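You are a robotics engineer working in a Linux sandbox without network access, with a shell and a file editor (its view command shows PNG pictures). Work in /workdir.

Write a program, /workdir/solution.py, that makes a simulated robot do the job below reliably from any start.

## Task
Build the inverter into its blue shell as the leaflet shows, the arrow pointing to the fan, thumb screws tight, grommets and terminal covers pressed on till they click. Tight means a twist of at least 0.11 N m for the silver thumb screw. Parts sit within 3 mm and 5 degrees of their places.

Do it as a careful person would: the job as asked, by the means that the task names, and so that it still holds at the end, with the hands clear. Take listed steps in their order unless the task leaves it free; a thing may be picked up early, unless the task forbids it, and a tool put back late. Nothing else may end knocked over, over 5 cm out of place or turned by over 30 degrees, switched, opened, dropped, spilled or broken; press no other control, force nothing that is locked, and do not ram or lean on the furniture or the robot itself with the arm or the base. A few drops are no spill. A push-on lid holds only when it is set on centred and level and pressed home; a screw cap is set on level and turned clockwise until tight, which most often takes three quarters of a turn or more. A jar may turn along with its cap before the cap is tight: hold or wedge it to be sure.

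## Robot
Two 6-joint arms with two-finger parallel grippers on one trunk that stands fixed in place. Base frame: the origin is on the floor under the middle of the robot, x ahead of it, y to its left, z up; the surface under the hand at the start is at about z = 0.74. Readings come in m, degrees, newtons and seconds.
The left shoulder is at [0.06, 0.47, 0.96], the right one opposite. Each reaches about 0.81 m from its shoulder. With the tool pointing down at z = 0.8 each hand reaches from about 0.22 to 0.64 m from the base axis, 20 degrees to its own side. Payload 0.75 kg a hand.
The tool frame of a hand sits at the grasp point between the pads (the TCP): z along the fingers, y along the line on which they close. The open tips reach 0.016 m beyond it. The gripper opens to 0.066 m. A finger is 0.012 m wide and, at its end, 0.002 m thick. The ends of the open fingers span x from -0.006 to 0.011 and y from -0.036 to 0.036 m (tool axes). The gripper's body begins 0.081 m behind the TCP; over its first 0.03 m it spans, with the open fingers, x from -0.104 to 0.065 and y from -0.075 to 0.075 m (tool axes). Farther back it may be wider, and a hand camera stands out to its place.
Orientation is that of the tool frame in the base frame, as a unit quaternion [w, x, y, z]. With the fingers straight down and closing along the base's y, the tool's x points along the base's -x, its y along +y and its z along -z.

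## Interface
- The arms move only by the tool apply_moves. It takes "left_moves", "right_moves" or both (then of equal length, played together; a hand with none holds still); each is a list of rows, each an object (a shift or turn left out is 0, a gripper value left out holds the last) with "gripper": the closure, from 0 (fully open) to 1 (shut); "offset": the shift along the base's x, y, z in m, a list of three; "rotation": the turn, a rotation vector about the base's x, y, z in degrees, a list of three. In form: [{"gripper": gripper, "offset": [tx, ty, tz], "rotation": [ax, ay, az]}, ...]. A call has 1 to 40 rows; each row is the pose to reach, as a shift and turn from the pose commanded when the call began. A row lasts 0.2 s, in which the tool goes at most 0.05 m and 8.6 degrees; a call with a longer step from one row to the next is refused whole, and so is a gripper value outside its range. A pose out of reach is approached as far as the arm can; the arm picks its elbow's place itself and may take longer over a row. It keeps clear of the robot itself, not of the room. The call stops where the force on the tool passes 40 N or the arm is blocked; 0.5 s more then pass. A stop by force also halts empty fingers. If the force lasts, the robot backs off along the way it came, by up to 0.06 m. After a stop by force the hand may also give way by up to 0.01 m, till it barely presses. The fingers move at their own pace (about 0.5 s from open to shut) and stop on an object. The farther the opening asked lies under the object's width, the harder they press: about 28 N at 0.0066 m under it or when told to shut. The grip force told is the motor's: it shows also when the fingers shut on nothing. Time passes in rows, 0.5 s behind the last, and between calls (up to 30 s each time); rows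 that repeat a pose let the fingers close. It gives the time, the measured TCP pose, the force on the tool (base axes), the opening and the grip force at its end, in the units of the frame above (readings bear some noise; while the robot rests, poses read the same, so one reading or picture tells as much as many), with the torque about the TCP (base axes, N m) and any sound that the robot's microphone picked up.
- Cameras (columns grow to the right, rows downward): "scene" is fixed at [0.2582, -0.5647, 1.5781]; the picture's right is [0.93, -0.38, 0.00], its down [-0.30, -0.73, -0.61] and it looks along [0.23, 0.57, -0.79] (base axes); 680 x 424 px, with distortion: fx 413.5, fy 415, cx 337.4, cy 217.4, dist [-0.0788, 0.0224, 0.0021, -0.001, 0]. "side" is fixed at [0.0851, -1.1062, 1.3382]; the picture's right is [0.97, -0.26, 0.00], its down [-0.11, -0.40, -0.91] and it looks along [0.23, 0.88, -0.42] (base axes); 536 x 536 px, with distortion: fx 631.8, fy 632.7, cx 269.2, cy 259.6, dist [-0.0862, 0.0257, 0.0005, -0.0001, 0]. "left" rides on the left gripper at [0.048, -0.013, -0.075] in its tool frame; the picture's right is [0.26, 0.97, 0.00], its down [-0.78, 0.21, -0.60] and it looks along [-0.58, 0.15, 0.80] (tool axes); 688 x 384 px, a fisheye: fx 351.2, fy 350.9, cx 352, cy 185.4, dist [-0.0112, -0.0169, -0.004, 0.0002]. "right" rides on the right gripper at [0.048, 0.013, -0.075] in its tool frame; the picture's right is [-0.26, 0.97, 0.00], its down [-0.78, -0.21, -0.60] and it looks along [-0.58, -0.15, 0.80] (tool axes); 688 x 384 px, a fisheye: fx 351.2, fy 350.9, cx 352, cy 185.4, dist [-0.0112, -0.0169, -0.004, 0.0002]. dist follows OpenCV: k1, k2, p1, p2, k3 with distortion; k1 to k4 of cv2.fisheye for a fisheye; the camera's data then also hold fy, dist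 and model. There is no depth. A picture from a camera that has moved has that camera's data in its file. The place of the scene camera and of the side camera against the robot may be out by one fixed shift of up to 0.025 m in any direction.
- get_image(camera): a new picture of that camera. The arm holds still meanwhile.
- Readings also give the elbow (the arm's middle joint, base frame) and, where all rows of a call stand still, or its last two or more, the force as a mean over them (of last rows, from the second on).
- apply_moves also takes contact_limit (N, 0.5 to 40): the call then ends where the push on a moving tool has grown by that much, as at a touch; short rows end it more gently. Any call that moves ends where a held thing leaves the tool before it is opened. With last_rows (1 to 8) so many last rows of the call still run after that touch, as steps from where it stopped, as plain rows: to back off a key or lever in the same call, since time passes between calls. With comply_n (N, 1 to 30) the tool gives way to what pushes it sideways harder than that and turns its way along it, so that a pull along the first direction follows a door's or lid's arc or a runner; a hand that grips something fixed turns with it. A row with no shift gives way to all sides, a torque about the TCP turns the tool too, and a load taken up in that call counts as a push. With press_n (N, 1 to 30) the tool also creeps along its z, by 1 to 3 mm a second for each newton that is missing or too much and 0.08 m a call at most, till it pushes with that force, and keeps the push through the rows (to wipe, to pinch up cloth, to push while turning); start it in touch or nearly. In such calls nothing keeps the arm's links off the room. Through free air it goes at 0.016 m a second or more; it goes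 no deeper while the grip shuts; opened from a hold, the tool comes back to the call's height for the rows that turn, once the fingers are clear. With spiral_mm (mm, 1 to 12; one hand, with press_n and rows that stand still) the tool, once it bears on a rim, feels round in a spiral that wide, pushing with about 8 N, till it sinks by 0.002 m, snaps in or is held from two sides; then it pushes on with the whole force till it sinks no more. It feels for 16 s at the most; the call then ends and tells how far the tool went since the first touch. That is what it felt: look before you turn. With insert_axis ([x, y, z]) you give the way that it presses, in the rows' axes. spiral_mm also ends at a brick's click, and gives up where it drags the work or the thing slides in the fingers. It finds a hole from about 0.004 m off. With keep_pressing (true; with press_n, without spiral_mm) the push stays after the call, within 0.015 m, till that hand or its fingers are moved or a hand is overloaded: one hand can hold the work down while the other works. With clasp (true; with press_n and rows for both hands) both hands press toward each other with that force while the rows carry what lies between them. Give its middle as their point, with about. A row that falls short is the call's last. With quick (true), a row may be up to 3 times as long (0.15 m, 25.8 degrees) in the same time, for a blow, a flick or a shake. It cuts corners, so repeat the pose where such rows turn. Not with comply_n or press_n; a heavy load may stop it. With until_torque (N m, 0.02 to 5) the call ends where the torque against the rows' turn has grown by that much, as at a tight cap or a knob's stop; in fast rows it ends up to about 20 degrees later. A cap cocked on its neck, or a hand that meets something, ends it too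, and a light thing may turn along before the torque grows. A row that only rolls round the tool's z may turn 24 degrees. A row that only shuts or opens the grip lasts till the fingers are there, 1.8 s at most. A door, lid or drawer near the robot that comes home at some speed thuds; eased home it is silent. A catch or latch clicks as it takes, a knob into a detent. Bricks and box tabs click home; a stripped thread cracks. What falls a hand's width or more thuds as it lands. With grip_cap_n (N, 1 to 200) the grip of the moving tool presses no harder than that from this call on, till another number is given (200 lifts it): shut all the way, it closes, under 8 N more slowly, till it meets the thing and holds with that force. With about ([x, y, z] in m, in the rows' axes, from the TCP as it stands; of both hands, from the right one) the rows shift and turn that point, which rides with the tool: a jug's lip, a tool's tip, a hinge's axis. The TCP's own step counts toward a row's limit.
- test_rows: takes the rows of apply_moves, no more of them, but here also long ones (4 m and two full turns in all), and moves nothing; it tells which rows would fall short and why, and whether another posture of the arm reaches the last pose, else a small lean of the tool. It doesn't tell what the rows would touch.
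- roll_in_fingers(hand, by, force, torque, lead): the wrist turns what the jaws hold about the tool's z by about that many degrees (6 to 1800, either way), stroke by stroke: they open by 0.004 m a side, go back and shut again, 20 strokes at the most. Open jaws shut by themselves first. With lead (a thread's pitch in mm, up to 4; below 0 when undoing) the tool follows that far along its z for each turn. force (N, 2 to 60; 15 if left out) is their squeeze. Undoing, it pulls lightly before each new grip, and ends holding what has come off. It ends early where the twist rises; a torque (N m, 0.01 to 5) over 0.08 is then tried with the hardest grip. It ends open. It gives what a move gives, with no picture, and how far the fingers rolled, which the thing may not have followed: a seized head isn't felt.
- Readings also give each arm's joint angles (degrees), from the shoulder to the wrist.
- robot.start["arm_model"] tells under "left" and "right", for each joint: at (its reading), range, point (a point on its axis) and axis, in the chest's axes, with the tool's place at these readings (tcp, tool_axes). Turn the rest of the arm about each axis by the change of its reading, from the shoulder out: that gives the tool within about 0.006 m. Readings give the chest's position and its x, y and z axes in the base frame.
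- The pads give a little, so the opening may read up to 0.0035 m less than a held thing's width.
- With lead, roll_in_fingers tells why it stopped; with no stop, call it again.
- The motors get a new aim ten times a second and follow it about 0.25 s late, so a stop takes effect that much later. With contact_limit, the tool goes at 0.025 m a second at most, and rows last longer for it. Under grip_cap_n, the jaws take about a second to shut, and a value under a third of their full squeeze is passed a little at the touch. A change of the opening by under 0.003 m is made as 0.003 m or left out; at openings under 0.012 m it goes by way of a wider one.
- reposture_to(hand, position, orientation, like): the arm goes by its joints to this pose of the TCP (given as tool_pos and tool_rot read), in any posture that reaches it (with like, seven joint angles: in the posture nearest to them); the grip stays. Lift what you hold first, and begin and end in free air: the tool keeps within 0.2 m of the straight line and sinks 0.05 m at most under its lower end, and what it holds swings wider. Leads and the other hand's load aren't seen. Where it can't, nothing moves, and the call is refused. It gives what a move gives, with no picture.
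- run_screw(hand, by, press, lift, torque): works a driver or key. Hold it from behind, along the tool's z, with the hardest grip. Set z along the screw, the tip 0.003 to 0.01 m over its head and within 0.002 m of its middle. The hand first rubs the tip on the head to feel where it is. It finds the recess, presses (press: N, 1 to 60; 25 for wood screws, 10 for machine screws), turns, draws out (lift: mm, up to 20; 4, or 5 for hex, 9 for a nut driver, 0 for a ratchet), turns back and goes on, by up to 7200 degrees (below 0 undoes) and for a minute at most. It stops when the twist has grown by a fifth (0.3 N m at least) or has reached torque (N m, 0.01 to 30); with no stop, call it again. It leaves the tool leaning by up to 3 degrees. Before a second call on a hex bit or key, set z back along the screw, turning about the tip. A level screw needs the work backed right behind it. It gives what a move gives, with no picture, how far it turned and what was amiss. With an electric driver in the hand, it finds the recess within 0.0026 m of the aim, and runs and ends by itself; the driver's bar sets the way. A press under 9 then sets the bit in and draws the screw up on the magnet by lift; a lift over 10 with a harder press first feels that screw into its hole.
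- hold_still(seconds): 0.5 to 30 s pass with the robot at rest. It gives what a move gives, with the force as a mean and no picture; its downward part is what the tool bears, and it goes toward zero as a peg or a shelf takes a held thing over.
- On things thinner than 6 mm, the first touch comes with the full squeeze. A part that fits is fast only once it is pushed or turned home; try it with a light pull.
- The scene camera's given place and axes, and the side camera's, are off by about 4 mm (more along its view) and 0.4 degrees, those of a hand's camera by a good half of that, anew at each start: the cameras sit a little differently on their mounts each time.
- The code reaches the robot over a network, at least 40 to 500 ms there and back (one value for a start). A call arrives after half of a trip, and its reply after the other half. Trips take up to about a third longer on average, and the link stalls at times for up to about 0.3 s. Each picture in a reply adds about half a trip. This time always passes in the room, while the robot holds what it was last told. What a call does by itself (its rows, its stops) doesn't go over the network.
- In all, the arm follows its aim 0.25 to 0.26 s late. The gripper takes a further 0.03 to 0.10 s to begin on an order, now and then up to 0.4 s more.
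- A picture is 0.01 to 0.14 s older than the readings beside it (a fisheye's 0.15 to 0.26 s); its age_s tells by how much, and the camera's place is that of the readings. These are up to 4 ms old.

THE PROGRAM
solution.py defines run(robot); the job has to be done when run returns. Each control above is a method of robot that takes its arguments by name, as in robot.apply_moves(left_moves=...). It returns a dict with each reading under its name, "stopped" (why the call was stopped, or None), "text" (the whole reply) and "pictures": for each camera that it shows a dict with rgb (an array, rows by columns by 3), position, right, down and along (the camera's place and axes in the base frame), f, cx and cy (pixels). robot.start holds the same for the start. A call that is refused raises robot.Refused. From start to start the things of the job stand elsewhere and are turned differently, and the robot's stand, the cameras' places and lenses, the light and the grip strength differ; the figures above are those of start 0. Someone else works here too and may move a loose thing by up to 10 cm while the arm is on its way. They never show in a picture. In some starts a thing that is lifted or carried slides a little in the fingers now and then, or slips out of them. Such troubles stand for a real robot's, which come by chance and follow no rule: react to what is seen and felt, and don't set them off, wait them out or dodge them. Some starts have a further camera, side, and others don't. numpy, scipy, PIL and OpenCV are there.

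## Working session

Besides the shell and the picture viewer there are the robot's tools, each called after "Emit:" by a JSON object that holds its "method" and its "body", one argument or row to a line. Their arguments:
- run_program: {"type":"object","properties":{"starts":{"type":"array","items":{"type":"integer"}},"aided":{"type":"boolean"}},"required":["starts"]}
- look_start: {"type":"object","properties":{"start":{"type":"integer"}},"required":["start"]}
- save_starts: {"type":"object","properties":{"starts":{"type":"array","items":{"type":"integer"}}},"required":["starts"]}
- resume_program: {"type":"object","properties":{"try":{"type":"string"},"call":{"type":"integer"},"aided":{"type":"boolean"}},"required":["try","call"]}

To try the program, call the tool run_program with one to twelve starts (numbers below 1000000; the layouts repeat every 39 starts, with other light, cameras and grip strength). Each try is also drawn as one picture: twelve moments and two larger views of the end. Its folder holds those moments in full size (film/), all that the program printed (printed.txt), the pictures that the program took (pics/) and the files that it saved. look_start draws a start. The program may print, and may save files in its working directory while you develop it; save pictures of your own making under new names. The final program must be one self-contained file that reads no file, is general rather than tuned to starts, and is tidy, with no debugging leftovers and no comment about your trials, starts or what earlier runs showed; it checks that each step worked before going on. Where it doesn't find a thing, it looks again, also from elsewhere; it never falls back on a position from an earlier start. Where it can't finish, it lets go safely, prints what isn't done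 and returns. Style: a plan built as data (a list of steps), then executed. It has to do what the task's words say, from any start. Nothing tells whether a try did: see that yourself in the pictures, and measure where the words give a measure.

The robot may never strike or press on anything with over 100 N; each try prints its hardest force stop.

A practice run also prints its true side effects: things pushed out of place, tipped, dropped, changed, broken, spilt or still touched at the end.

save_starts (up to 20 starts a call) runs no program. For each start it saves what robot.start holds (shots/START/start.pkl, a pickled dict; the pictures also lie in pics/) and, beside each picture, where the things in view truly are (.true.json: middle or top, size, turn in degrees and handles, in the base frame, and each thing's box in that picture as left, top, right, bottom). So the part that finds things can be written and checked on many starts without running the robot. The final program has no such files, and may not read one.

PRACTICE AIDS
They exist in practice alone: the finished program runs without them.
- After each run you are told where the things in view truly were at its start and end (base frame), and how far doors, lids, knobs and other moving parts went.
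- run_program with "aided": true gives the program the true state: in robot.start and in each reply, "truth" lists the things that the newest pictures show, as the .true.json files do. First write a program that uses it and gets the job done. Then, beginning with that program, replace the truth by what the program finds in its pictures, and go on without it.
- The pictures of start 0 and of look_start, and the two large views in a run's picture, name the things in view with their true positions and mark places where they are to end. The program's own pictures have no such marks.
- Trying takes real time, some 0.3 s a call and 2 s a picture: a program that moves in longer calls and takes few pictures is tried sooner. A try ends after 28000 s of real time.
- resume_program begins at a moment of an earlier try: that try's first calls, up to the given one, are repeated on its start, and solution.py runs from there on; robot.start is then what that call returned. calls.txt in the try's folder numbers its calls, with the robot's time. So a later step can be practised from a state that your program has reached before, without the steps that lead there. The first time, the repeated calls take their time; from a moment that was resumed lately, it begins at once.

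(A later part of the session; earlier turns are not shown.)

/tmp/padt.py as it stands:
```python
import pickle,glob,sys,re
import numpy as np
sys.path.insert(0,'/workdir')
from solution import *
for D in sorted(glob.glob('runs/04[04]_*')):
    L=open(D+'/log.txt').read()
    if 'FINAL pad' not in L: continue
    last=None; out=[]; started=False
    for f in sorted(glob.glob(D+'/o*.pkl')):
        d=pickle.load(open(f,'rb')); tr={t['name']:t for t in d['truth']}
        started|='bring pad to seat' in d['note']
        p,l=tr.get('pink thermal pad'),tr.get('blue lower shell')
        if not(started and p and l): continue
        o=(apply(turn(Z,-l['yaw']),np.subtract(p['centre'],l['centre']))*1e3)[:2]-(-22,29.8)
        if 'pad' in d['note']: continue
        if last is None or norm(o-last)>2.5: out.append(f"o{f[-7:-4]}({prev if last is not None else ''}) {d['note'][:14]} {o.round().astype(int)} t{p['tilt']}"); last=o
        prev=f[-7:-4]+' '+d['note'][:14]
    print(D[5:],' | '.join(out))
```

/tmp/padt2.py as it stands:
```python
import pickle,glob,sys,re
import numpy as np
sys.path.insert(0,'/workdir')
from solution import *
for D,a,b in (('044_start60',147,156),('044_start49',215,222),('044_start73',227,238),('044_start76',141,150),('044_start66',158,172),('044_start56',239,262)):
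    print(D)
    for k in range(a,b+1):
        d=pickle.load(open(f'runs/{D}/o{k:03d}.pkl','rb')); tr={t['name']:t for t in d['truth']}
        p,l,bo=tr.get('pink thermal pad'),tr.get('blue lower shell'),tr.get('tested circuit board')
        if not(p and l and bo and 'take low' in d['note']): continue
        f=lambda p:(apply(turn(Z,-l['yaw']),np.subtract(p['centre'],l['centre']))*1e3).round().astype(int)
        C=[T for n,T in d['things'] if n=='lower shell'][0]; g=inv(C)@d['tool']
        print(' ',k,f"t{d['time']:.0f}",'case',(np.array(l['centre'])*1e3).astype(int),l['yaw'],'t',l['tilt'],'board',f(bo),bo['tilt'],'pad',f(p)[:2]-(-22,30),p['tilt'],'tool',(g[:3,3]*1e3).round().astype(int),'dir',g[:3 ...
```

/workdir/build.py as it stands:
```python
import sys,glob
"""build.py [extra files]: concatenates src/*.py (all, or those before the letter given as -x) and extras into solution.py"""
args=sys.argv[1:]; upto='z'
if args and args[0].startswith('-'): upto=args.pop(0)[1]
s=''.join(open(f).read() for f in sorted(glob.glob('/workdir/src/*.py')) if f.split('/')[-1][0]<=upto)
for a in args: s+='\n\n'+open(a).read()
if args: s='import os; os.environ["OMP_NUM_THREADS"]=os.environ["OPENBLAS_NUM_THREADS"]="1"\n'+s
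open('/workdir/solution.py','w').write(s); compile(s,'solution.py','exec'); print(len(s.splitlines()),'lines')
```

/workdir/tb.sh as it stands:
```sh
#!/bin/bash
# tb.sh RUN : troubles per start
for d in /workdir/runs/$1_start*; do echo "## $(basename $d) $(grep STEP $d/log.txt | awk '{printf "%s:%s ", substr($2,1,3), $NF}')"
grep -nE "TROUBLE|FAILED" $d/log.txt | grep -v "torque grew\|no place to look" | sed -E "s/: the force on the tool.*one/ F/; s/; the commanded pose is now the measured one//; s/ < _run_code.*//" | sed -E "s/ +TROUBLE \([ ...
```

```bash
cd /workdir && python build.py >/dev/null; python /tmp/padt2.py 2>&1 | cut -c1-190; python /tmp/padt.py | cut -c1-330
```

```text
044_start60
  150 t1021 case [458  59 769] -29.0 t 0 board [1 0 2] 0 pad [3 1] 0 tool [-23 -44  70] dir [-0. -0. -1.] gap15
  151 t1025 case [458  59 769] -29.0 t 0 board [1 0 2] 0 pad [3 1] 0 tool [-24 -43  44] dir [-0.  0. -1.] gap15
  152 t1036 case [463  91 769] -53.0 t 0 board [-1  0  2] 0 pad [ 2 -9] 0 tool [-24 -45  32] dir [ 0.  0. -1.] gap3
  153 t1043 case [463  82 769] -85.0 t 0 board [-1  1  2] 0 pad [ 0 -9] 0 tool [-24 -44  32] dir [ 0.  0. -1.] gap7
  154 t1050 case [470  69 769] -130.0 t 0 board [-1  1  2] 0 pad [ -2 -15] 24 tool [-24 -44  31] dir [ 0.  0. -1.] gap7
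  155 t1054 case [454  59 769] -140.0 t 0 board [-1  1  2] 0 pad [ -2 -15] 24 tool [-25 -44  32] dir [ 0.  0. -1.] gap5
  156 t1062 case [455  58 769] -141.0 t 0 board [-1  1  2] 0 pad [ -3 -16] 24 tool [ -8  -7 187] dir [-0.3  0.2 -0.9] gap66
044_start49
  217 t1674 case [553 101 769] 0.0 t 0 board [-1  0  2] 0 pad [-1  1] 0 tool [-40 -44  73] dir [ 0.4 -0.  -0.9] gap16
  218 t1678 case [553 101 769] 0.0 t 0 board [-1  0  2] 0 pad [-1  1] 0 tool [-32 -45  49] dir [ 0.4  0.  -0.9] gap16
  219 t1690 case [549  68 769] -14.0 t 0 board [-1  0  2] 0 pad [-5 -5] 0 tool [-25 -43  36] dir [ 0.4 -0.1 -0.9] gap6
  220 t1698 case [553  42 769] -54.0 t 0 board [1 1 2] 0 pad [-5 -7] 0 tool [-25 -42  41] dir [ 0.3 -0.1 -0.9] gap10
  221 t1704 case [524   3 769] -69.0 t 0 board [0 1 2] 0 pad [ -7 -16] 24 tool [-24 -41  44] dir [ 0.3 -0.1 -0.9] gap10
  222 t1724 case [524   3 769] -69.0 t 0 board [0 1 2] 0 pad [ -7 -16] 24 tool [ 16 -23 193] dir [-0.5  0.1 -0.9] gap66
044_start73
  229 t1636 case [500 108 769] 15.0 t 0 board [1 0 2] 0 pad [0 1] 0 tool [-40 -45  72] dir [ 0.4  0.  -0.9] gap15
  230 t1639 case [500 108 769] 15.0 t 0 board [1 0 2] 0 pad [0 1] 0 tool [-30 -45  50] dir [ 0.4  0.  -0.9] gap15
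  231 t1650 case [498  86 769] 4.0 t 0 board [0 0 2] 0 pad [-3 -3] 0 tool [-25 -44  35] dir [ 0.4 -0.  -0.9] gap7
  232 t1657 case [506  40 769] -32.0 t 0 board [0 1 2] 0 pad [-2 -4] 0 tool [-24 -43  38] dir [ 0.4 -0.1 -0.9] gap10
  233 t1677 case [510  43 769] -43.0 t 0 board [1 1 2] 0 pad [-1 -7] 0 tool [-21  -5 188] dir [ 0.3  0.4 -0.9] gap66
  234 t1686 case [510  43 769] -43.0 t 0 board [1 1 2] 0 pad [-1 -7] 0 tool [-39 -44  72] dir [ 0.4  0.  -0.9] gap15
  235 t1689 case [510  43 769] -43.0 t 0 board [1 1 2] 0 pad [-1 -7] 0 tool [-29 -45  49] dir [ 0.4 -0.  -0.9] gap15
  236 t1699 case [506  21 769] -52.0 t 0 board [-1  1  2] 0 pad [ -3 -10] 0 tool [-24 -43  35] dir [ 0.4 -0.  -0.9] gap8
  237 t1705 case [495  29 769] -74.0 t 0 board [1 1 2] 0 pad [ -1 -15] 24 tool [-24 -43  38] dir [ 0.4 -0.  -0.9] gap10
  238 t1709 case [491  23 769] -78.0 t 0 board [-1  0  2] 0 pad [ -3 -17] 24 tool [-24 -42  38] dir [ 0.4 -0.1 -0.9] gap9
044_start76
  144 t987 case [518 106 769] -14.0 t 0 board [0 0 2] 0 pad [0 2] 180 tool [-40 -45  72] dir [ 0.4  0.  -0.9] gap15
  145 t990 case [518 106 769] -14.0 t 0 board [0 0 2] 0 pad [0 2] 180 tool [-30 -44  48] dir [ 0.4 -0.  -0.9] gap15
  146 t1000 case [515 132 769] -36.0 t 0 board [-1 -1  2] 0 pad [ -1 -11] 180 tool [-26 -44  34] dir [ 0.4 -0.1 -0.9] gap4
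  147 t1007 case [499 147 769] -69.0 t 0 board [1 1 2] 0 pad [  1 -15] 156 tool [-26 -43  36] dir [ 0.4 -0.1 -0.9] gap9
  148 t1012 case [461 112 769] -82.0 t 0 board [0 0 2] 0 pad [ -1 -16] 156 tool [-24 -43  36] dir [ 0.4 -0.1 -0.9] gap5
  149 t1015 case [463 109 769] -85.0 t 0 board [-1 -1  2] 0 pad [ -2 -17] 156 tool [-23 -43  36] dir [ 0.3 -0.2 -0.9] gap6
  150 t1024 case [463 109 769] -85.0 t 0 board [0 1 2] 0 pad [ -1 -15] 156 tool [ -9   1 192] dir [-0.1  0.3 -0.9] gap66
044_start66
  161 t1141 case [363  12 769] 91.0 t 0 board [-1  0  2] 0 pad [-2 -1] 0 tool [-32 -43  75] dir [-0.  0. -1.] gap15
  162 t1145 case [363  12 769] 91.0 t 0 board [-1  0  2] 0 pad [-2 -1] 0 tool [-32 -45  47] dir [-0.  0. -1.] gap15
  163 t1153 case [396 -55 770] 104.0 t 0 board [0 0 1] 0 pad [-2  0] 0 tool [-31 -45  34] dir [ 0. -0. -1.] gap3
  164 t1157 case [389 -53 769] 106.0 t 0 board [ 0 -1  2] 0 pad [-2 -1] 0 tool [-31 -45  34] dir [ 0. -0. -1.] gap3
  165 t1164 case [389 -53 769] 106.0 t 0 board [ 0 -1  2] 0 pad [-2 -1] 0 tool [ 16  -1 192] dir [ 0.3 -0.1 -0.9] gap66
044_start56
  242 t1548 case [555 145 769] 0.0 t 0 board [-1  1  2] 0 pad [0 2] 0 tool [-41 -45  71] dir [ 0.4  0.  -0.9] gap15
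  243 t1551 case [555 145 769] 0.0 t 0 board [-1  1  2] 0 pad [0 2] 0 tool [-29 -44  48] dir [ 0.4 -0.  -0.9] gap15
  244 t1562 case [571  88 769] -25.0 t 0 board [-1  0  2] 0 pad [0 1] 0 tool [-26 -44  35] dir [ 0.4 -0.  -0.9] gap3
  245 t1566 case [564  45 769] -31.0 t 0 board [-1  1  2] 0 pad [0 1] 0 tool [-26 -44  35] dir [ 0.4 -0.  -0.9] gap3
  246 t1576 case [564  45 769] -31.0 t 0 board [-1  1  2] 0 pad [-1  2] 0 tool [-26  -5 193] dir [ 0.5 -0.2 -0.9] gap66
  255 t1654 case [564  44 769] -30.0 t 0 board [-1  1  2] 0 pad [0 2] 0 tool [-37 -43  74] dir [ 0.4  0.  -0.9] gap15
  256 t1657 case [564  44 769] -30.0 t 0 board [-1  1  2] 0 pad [0 2] 0 tool [-30 -42  49] dir [ 0.4 -0.  -0.9] gap15
  257 t1667 case [557  35 769] -72.0 t 0 board [1 0 2] 0 pad [1 0] 0 tool [-26 -44  35] dir [ 0.4 -0.  -0.9] gap3
  258 t1672 case [516 -14 769] -89.0 t 0 board [1 0 2] 0 pad [2 0] 0 tool [-26 -44  35] dir [ 0.4 -0.  -0.9] gap3
  259 t1681 case [517 -14 769] -89.0 t 0 board [ 1 -1  2] 0 pad [ 2 -1] 0 tool [-17 -26 193] dir [ 0.2  0.5 -0.8] gap66
040_start12 o171() take fan[ 472. [-2 -1] t0 | o181(180 take low[374. ) take low[374.  [ 7 -3] t0 | o184(183 take low[374. ) seek low [ 8 -8] t0 | o239(238 bring up to se) bring up to se [  7 -11] t0
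040_start14 o158() take fan[ 514. [0 0] t180 | o168(167 take low[421. ) take low[421.  [ 7 -5] t180 | o188(187 bring up to se) bring up to se [ 5 -6] t180
040_start21 o153() take fan[468.  [ 0 -1] t0 | o179(178 take low[441. ) take low[441.  [  0 -10] t0 | o180(179 take low[441. ) take low[441.  [ -3 -16] t24
040_start25 o128() take fan[ 569. [0 1] t0 | o148(147 take low[510. ) take low[510.  [-2 -1] t0 | o291(290 take low[516. ) take low[516.  [ 0 -3] t0
040_start33 o141() take fan[ 466. [0 1] t0
040_start37 o158() take fan[572.  [2 1] t177 | o183(182 take low[515. ) take low[515.  [ 3 -4] t177 | o190(189 take low[468. ) take low[468.  [  2 -10] t180 | o285(284 take low[487. ) take low[487.  [  2 -15] t154 | o310(309 take low[471. ) take low[471.  [  0 -17] t156
040_start7 o145() take fan[ 465. [ 0 -1] t180 | o164(163 bring out to s) bring out to s [ 1 -4] t180
044_start49 o200() take fan[ 618. [0 1] t0 | o219(218 take low[551. ) take low[551.  [-5 -5] t0 | o221(220 take low[551. ) take low[551.  [ -7 -16] t24
044_start56 o242() take low[551.  [0 2] t0 | o259(258 take low[560. ) take low[560.  [2 0] t0 | o366(365 bring scr3 to ) bring scr3 to  [-1 -1] t0
044_start60 o132() take fan[ 462. [2 0] t0 | o152(151 take low[451. ) take low[451.  [ 2 -8] t0 | o154(153 take low[451. ) take low[451.  [ -2 -15] t24
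044_start66 o153() take fan[ 469. [-2 -1] t0
044_start70 o226() take fan[ 519. [-1  0] t0
044_start73 o221() take fan[ 573. [0 0] t0 | o231(230 take low[504. ) take low[504.  [-3 -3] t0 | o233(232 take low[504. ) take low[504.  [-1 -6] t0 | o236(235 take low[514. ) take low[514.  [-3 -9] t0 | o237(236 take low[514. ) take low[514.  [ -1 -15] t24
044_start75 o152() take fan[516.  [1 1] t0 | o177(176 take low[477. ) take low[477.  [-5 -9] t0 | o282(281 take low[425. ) take low[425.  [ -3 -11] t0
044_start76 o129() take fan[571.  [0 1] t180 | o146(145 take low[520. ) take low[520.  [ -1 -10] t180 | o147(146 take low[520. ) take low[520.  [  1 -15] t156 | o149(148 take low[520. ) take low[520.  [ -2 -17] t156
```

```bash
cd /workdir && W=120 ./tb.sh 044 2>&1 | cut -c1-170
```

```text
## 044_start43 gro:820 lin:895 cir:1074 
176: grommet is not where it was @sight<close_in<pick<shift_part<fetch<
312: fingers did not shut on the lower shell as they should @close_in<pick<shift_part<stand_case< +321 +330
338: lower shell is not where it was @sight<close_in<pick<shift_part<stand_case<
352: lower shell lies otherwise than it seemed @close_in<pick<shift_part<stand_case<
354: case is not where it was @locate_case<
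370: fingers did not shut on the lower shell as they should @close_in<pick<shift_part<stand_case<
371:FAILED circuit board enough
## 044_start49 gro:1104 lin:1202 cir:1431 the:1479 fan:1662 out:1879 upp:2137 thu:3346 red:3433 bla:3540 
108: left hand was stopped in row 5 (left hand) F @go<travel<approach<insert<put_down<shift_part
211: grommet is not where it was @sight<close_in<pick<shift_part<set_aside<stand_case
279: right hand was stopped in row 6 (right hand): the arm was blocked @go<travel<approach<insert<put_down<shift_part
281: right hand was stopped in row 4 (right hand) F @go<travel<approach<insert<put_down<shift_part
305: right hand was stopped in row 6 (right hand) F @go<travel<approach<insert<put_down<shift_part
307: right hand was stopped in row 6 (right hand): the arm was blocked @go<travel<approach<insert<put_down<shift_part +331
333: right hand was stopped in row 4 (right hand) F @go<travel<approach<insert<put_down<shift_part
357: right hand was stopped in row 7 (right hand) F @go<travel<approach<insert<put_down<shift_part
359: right hand was stopped in row 6 (right hand): the arm was blocked @go<travel<approach<insert<put_down<shift_part
363: something is in the way of the lower shell @enter<work_in<insert<put_down<put_back<clear_away
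405: right hand was stopped in row 6 (right hand) F @go<travel<approach<insert<put_down<shift_part
407: right hand was stopped in row 6 (right hand): the arm was blocked @go<travel<approach<insert<put_down<shift_part
408:FAILED grommet enough
485: left hand was stopped in row 4 (left hand) F @go<travel<approach<insert<put_down<shift_part
487: left hand was stopped in row 6 (left hand): the arm was blocked @go<travel<approach<insert<put_down<shift_part
511: left hand was stopped in row 4 (left hand) F @go<travel<approach<insert<put_down<shift_part
577: fingers did not shut on the fan end as they should @close_in<pick<fetch<
586: fan end is not where it was @sight<close_in<pick<fetch<
634: left hand was stopped in row 3 (left hand): the held thing left the tool @slide<stand_case<
1013: thumb screw is not where it was @sight<close_in<pick<shift_part<fetch<
## 044_start54 gro:1318 lin:1843 cir:2366 
168: right hand was stopped in row 4 (right hand) F @go<travel<approach<insert<put_down<shift_part
198: grommet is not where it was @sight<poke<press_home<
261: case is not where it was @approach<push_on<
289: grommet does not go in @work_in<insert<put_down<put_back<clear_away<
387: left hand was stopped in row 26 (left hand): the held thing left the tool @go<travel<approach<push_on<
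520: no way to bring the grommet @fetch<
529: fingers did not shut on the lower shell as they should @close_in<pick<shift_part<stand_case< +538
539:FAILED grommet enough
552: left hand was stopped in row 5 (left hand): the held thing left the tool @go<travel<approach<insert<put_down<shift_
772: liner is not where it was @sight<close_in<pick<fetch<
1038: lower shell is not where it was @sight<close_in<pick<shift_part<stand_case<
1054: fingers did not shut on the lower shell as they should @close_in<pick<shift_part<stand_case<
1061: lower shell is not where it was @sight<close_in<pick<shift_part<stand_case<
1077: fingers did not shut on the lower shell as they should @close_in<pick<shift_part<stand_case< +1086
1093: lower shell is not where it was @sight<close_in<pick<shift_part<stand_case<
1094:FAILED circuit board enough
## 044_start56 gro:1198 lin:1404 cir:1503 the:1540 fan:1642 out:1733 upp:1939 thu:3013 red:3408 bla:3826 
108: left hand was stopped in row 5 (left hand) F @go<travel<approach<insert<put_down<shift_part
110: left hand was stopped in row 6 (left hand): the arm was blocked @go<travel<approach<insert<put_down<shift_part
128: grommet is not where it was @sight<close_in<pick<fetch<
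194: left hand was stopped in row 5 (left hand) F @go<travel<approach<insert<put_down<shift_part
405: right hand was stopped in row 5 (right hand) F @go<travel<approach<insert<put_down<shift_part
407: right hand was stopped in row 6 (right hand): the arm was blocked @go<travel<approach<insert<put_down<shift_part
431: right hand was stopped in row 5 (right hand) F @go<travel<approach<insert<put_down<shift_part
443: grommet is not where it was @sight<close_in<pick<shift_part<fetch<
534: fingers did not shut on the thumb screw as they should @close_in<pick<shift_part<set_aside<stand_case<
542: thumb screw lies otherwise than it seemed @close_in<pick<shift_part<set_aside<stand_case<
610: left hand was stopped in row 5 (left hand) F @go<travel<approach<insert<put_down<shift_part
1011: fingers did not shut on the thumb screw @take_head<tighten< +1022
1023: a place is out of the right arm's reach @reach<line<draw_back<tighten<
1046: fingers did not shut on the thumb screw @take_head<tighten<
1086: no way to bring the thumb screw @fetch< +1104 +1121
1122:FAILED thumb screw enough
1136: left hand cannot hold the case @steadied<push_on< +1168 +1200 +1232 +1264 +1296
1297:FAILED red cover enough
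1327: left hand cannot hold the case @steadied<push_on< +1352
1395: right hand cannot hold the case @steadied<push_on< +1427 +1459
1491: left hand cannot hold the case @steadied<push_on<
1492:FAILED black cover enough
## 044_start60 gro:683 lin:738 cir:830 the:886 fan:955 out:1429 upp:1771 thu:3031 red:3115 bla:3210 
437: outlet end is not where it was @sight<close_in<pick<fetch< +454
486: a place is out of the right arm's reach @reach<line<sink<work_in<insert<slide_in<
570: outlet end is not where it was @sight<close_in<pick<fetch<
618: fingers did not shut on the outlet end as they should @close_in<pick<fetch<
626: outlet end is not where it was @sight<close_in<pick<fetch<
627:FAILED outlet end enough
668: upper shell lies otherwise than it seemed @close_in<pick<fetch<
1032: no way to bring the thumb screw @fetch<
## 044_start62 gro:1127 lin:1198 cir:1293 the:1606 fan:1676 out:1750 upp:1832 thu:3539 red:3753 bla:3853 
131: grommet is not where it was @sight<close_in<pick<fetch<
363: right hand was stopped in row 7 (right hand) F @spy<push<press<poke<press_home<
423: no way to bring the thermal pad @fetch< +439 +455 +489 +505 +522
523:FAILED thermal pad enough
673: fingers did not shut on the thumb screw @take_head<tighten<
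874: hole for the thumb screw is not to be seen @aim<work_in<stand_screw<
924: thumb screw is not in its hole @tighten<
974: thumb screw is nowhere to be seen @find_lost< +1031 +1084
1085:FAILED thumb screw enough
## 044_start66 gro:885 lin:931 cir:1014 the:1073 fan:1129 out:1238 upp:1576 thu:2644 red:2724 bla:2816 
558: upper shell's holes are off the posts @true_lid<
## 044_start68 gro:1087 lin:1135 cir:1310 the:1588 fan:2453 out:2874 upp:3170 thu:4189 
262: grommet does not go in @work_in<push_on<
541: fingers did not shut on the thermal pad as they should @close_in<pick<fetch<
550: thermal pad lies otherwise than it seemed @close_in<pick<fetch<
574: thermal pad does not sit right @check_fit<
584: fingers did not shut on the thermal pad as they should @close_in<pick<fetch< +594
625: fan end is not where it was @sight<close_in<pick<fetch<
718: fan end is nowhere to be seen @find_lost< +815 +918 +1027 +1126
1127:FAILED fan end enough
1247: outlet end is not where it was @sight<close_in<pick<fetch<
1408: left hand was stopped in row 4 (left hand) F @go<travel<approach<insert<set_in<
1410: left hand was stopped in row 6 (left hand): the arm was blocked @go<travel<approach<insert<set_in<
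1435: left hand was stopped in row 4 (left hand) F @go<travel<approach<insert<set_in<
## 044_start70 gro:754 lin:992 cir:1699 the:1744 fan:1798 out:1904 upp:2043 thu:3288 red:3379 bla:3477 
303: liner is not to be seen in its place @confirm<check_liner<
342: no way to bring the liner @fetch<
349: lower shell is not where it was @sight<close_in<pick<shift_part<stand_case<
365: fingers did not shut on the lower shell as they should @close_in<pick<shift_part<stand_case<
373: lower shell lies otherwise than it seemed @close_in<pick<shift_part<stand_case<
375: case is not where it was @locate_case<
389: lower shell is not where it was @sight<close_in<pick<shift_part<stand_case<
390:FAILED liner enough
449: circuit board does not go in @work_in<insert<set_in<
461: case is not where it was @locate_case<
480: left hand was stopped in row 8 (left hand): the held thing left the tool @pick<fetch<
582: circuit board does not go in @work_in<insert<set_in<
594: case is not where it was @locate_case<
1023: thumb screw meets nothing where it should @touch_down<stand_screw<
## 044_start73 gro:1405 lin:1458 cir:1509 the:1568 fan:1624 out:1812 upp:2036 thu:3015 red:3625 bla:4489 
203: a place is out of the left arm's reach @reach<line<sink<work_in<push_on<
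259: right hand was stopped in row 4 (right hand) F @go<travel<approach<insert<put_down<shift_part
261: right hand was stopped in row 6 (right hand) F @go<travel<approach<insert<put_down<shift_part
265: something is in the way of the lower shell @enter<work_in<insert<put_down<put_back<clear_away
283: grommet is not where it was @sight<close_in<pick<shift_part<set_aside<stand_case
408: no way to bring the grommet @fetch<
422: left hand was stopped in row 4 (left hand) F @go<travel<approach<insert<put_down<shift_part
465: grommet does not go in @work_in<insert<put_down<shift_part<fetch<
632: left hand was stopped in row 13 (left hand): the held thing left the tool @slide<stand_case<
686: upper shell is not where it was @sight<close_in<pick<fetch<
1068: right hand was stopped in row 4 (right hand): the held thing left the tool @spy<push<press<push_on<
1070: a place is out of the right arm's reach @reach<line<back_out<push_on<
1094: right hand cannot hold the case @steadied<push_on< +1119
1151: left hand cannot hold the case @steadied<push_on<
1196: right hand was stopped in row 3 (right hand) F @spy<push<press<push_on<
1205: red cover is not where it was @sight<poke<press_home<
1265: right hand was stopped in row 3 (right hand) F @spy<push<press<push_on<
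1274: red cover is not where it was @sight<poke<press_home<
1275:FAILED red cover enough
1367: black cover is not where it was @sight<poke<press_home<
1429: black cover is nowhere to be seen @find_lost< +1483 +1537 +1591 +1645
1646:FAILED black cover enough
## 044_start75 gro:675 lin:903 cir:956 the:996 fan:1126 out:1297 upp:1528 thu:2568 red:3041 bla:3143 
293: liner is not to be seen in its place @confirm<check_liner<
309: no way to bring the liner @fetch<
333: liner is not where it was @sight<close_in<pick<fetch<
349: no way to bring the liner @fetch<
373: liner is not where it was @sight<close_in<pick<fetch<
395: no way to bring the liner @fetch<
396:FAILED liner enough
458: fan end has left the fingers @check_load<pick<fetch<
934: right hand was stopped in row 3 (right hand) F @spy<push<press<push_on< +944
947: right hand was stopped in row 12 (right hand): the held thing left the tool @back_out<push_on<
1017: right hand was stopped in row 3 (right hand) F @spy<push<press<push_on<
1026: red cover is not where it was @sight<poke<press_home<
## 044_start76 gro:617 lin:662 cir:757 the:864 fan:930 out:1108 upp:1706 thu:2731 red:2831 bla:2925 
468: no way to bring the upper shell @fetch< +508
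588: left hand has no free way @route<go<travel<approach<insert<set_in<
```

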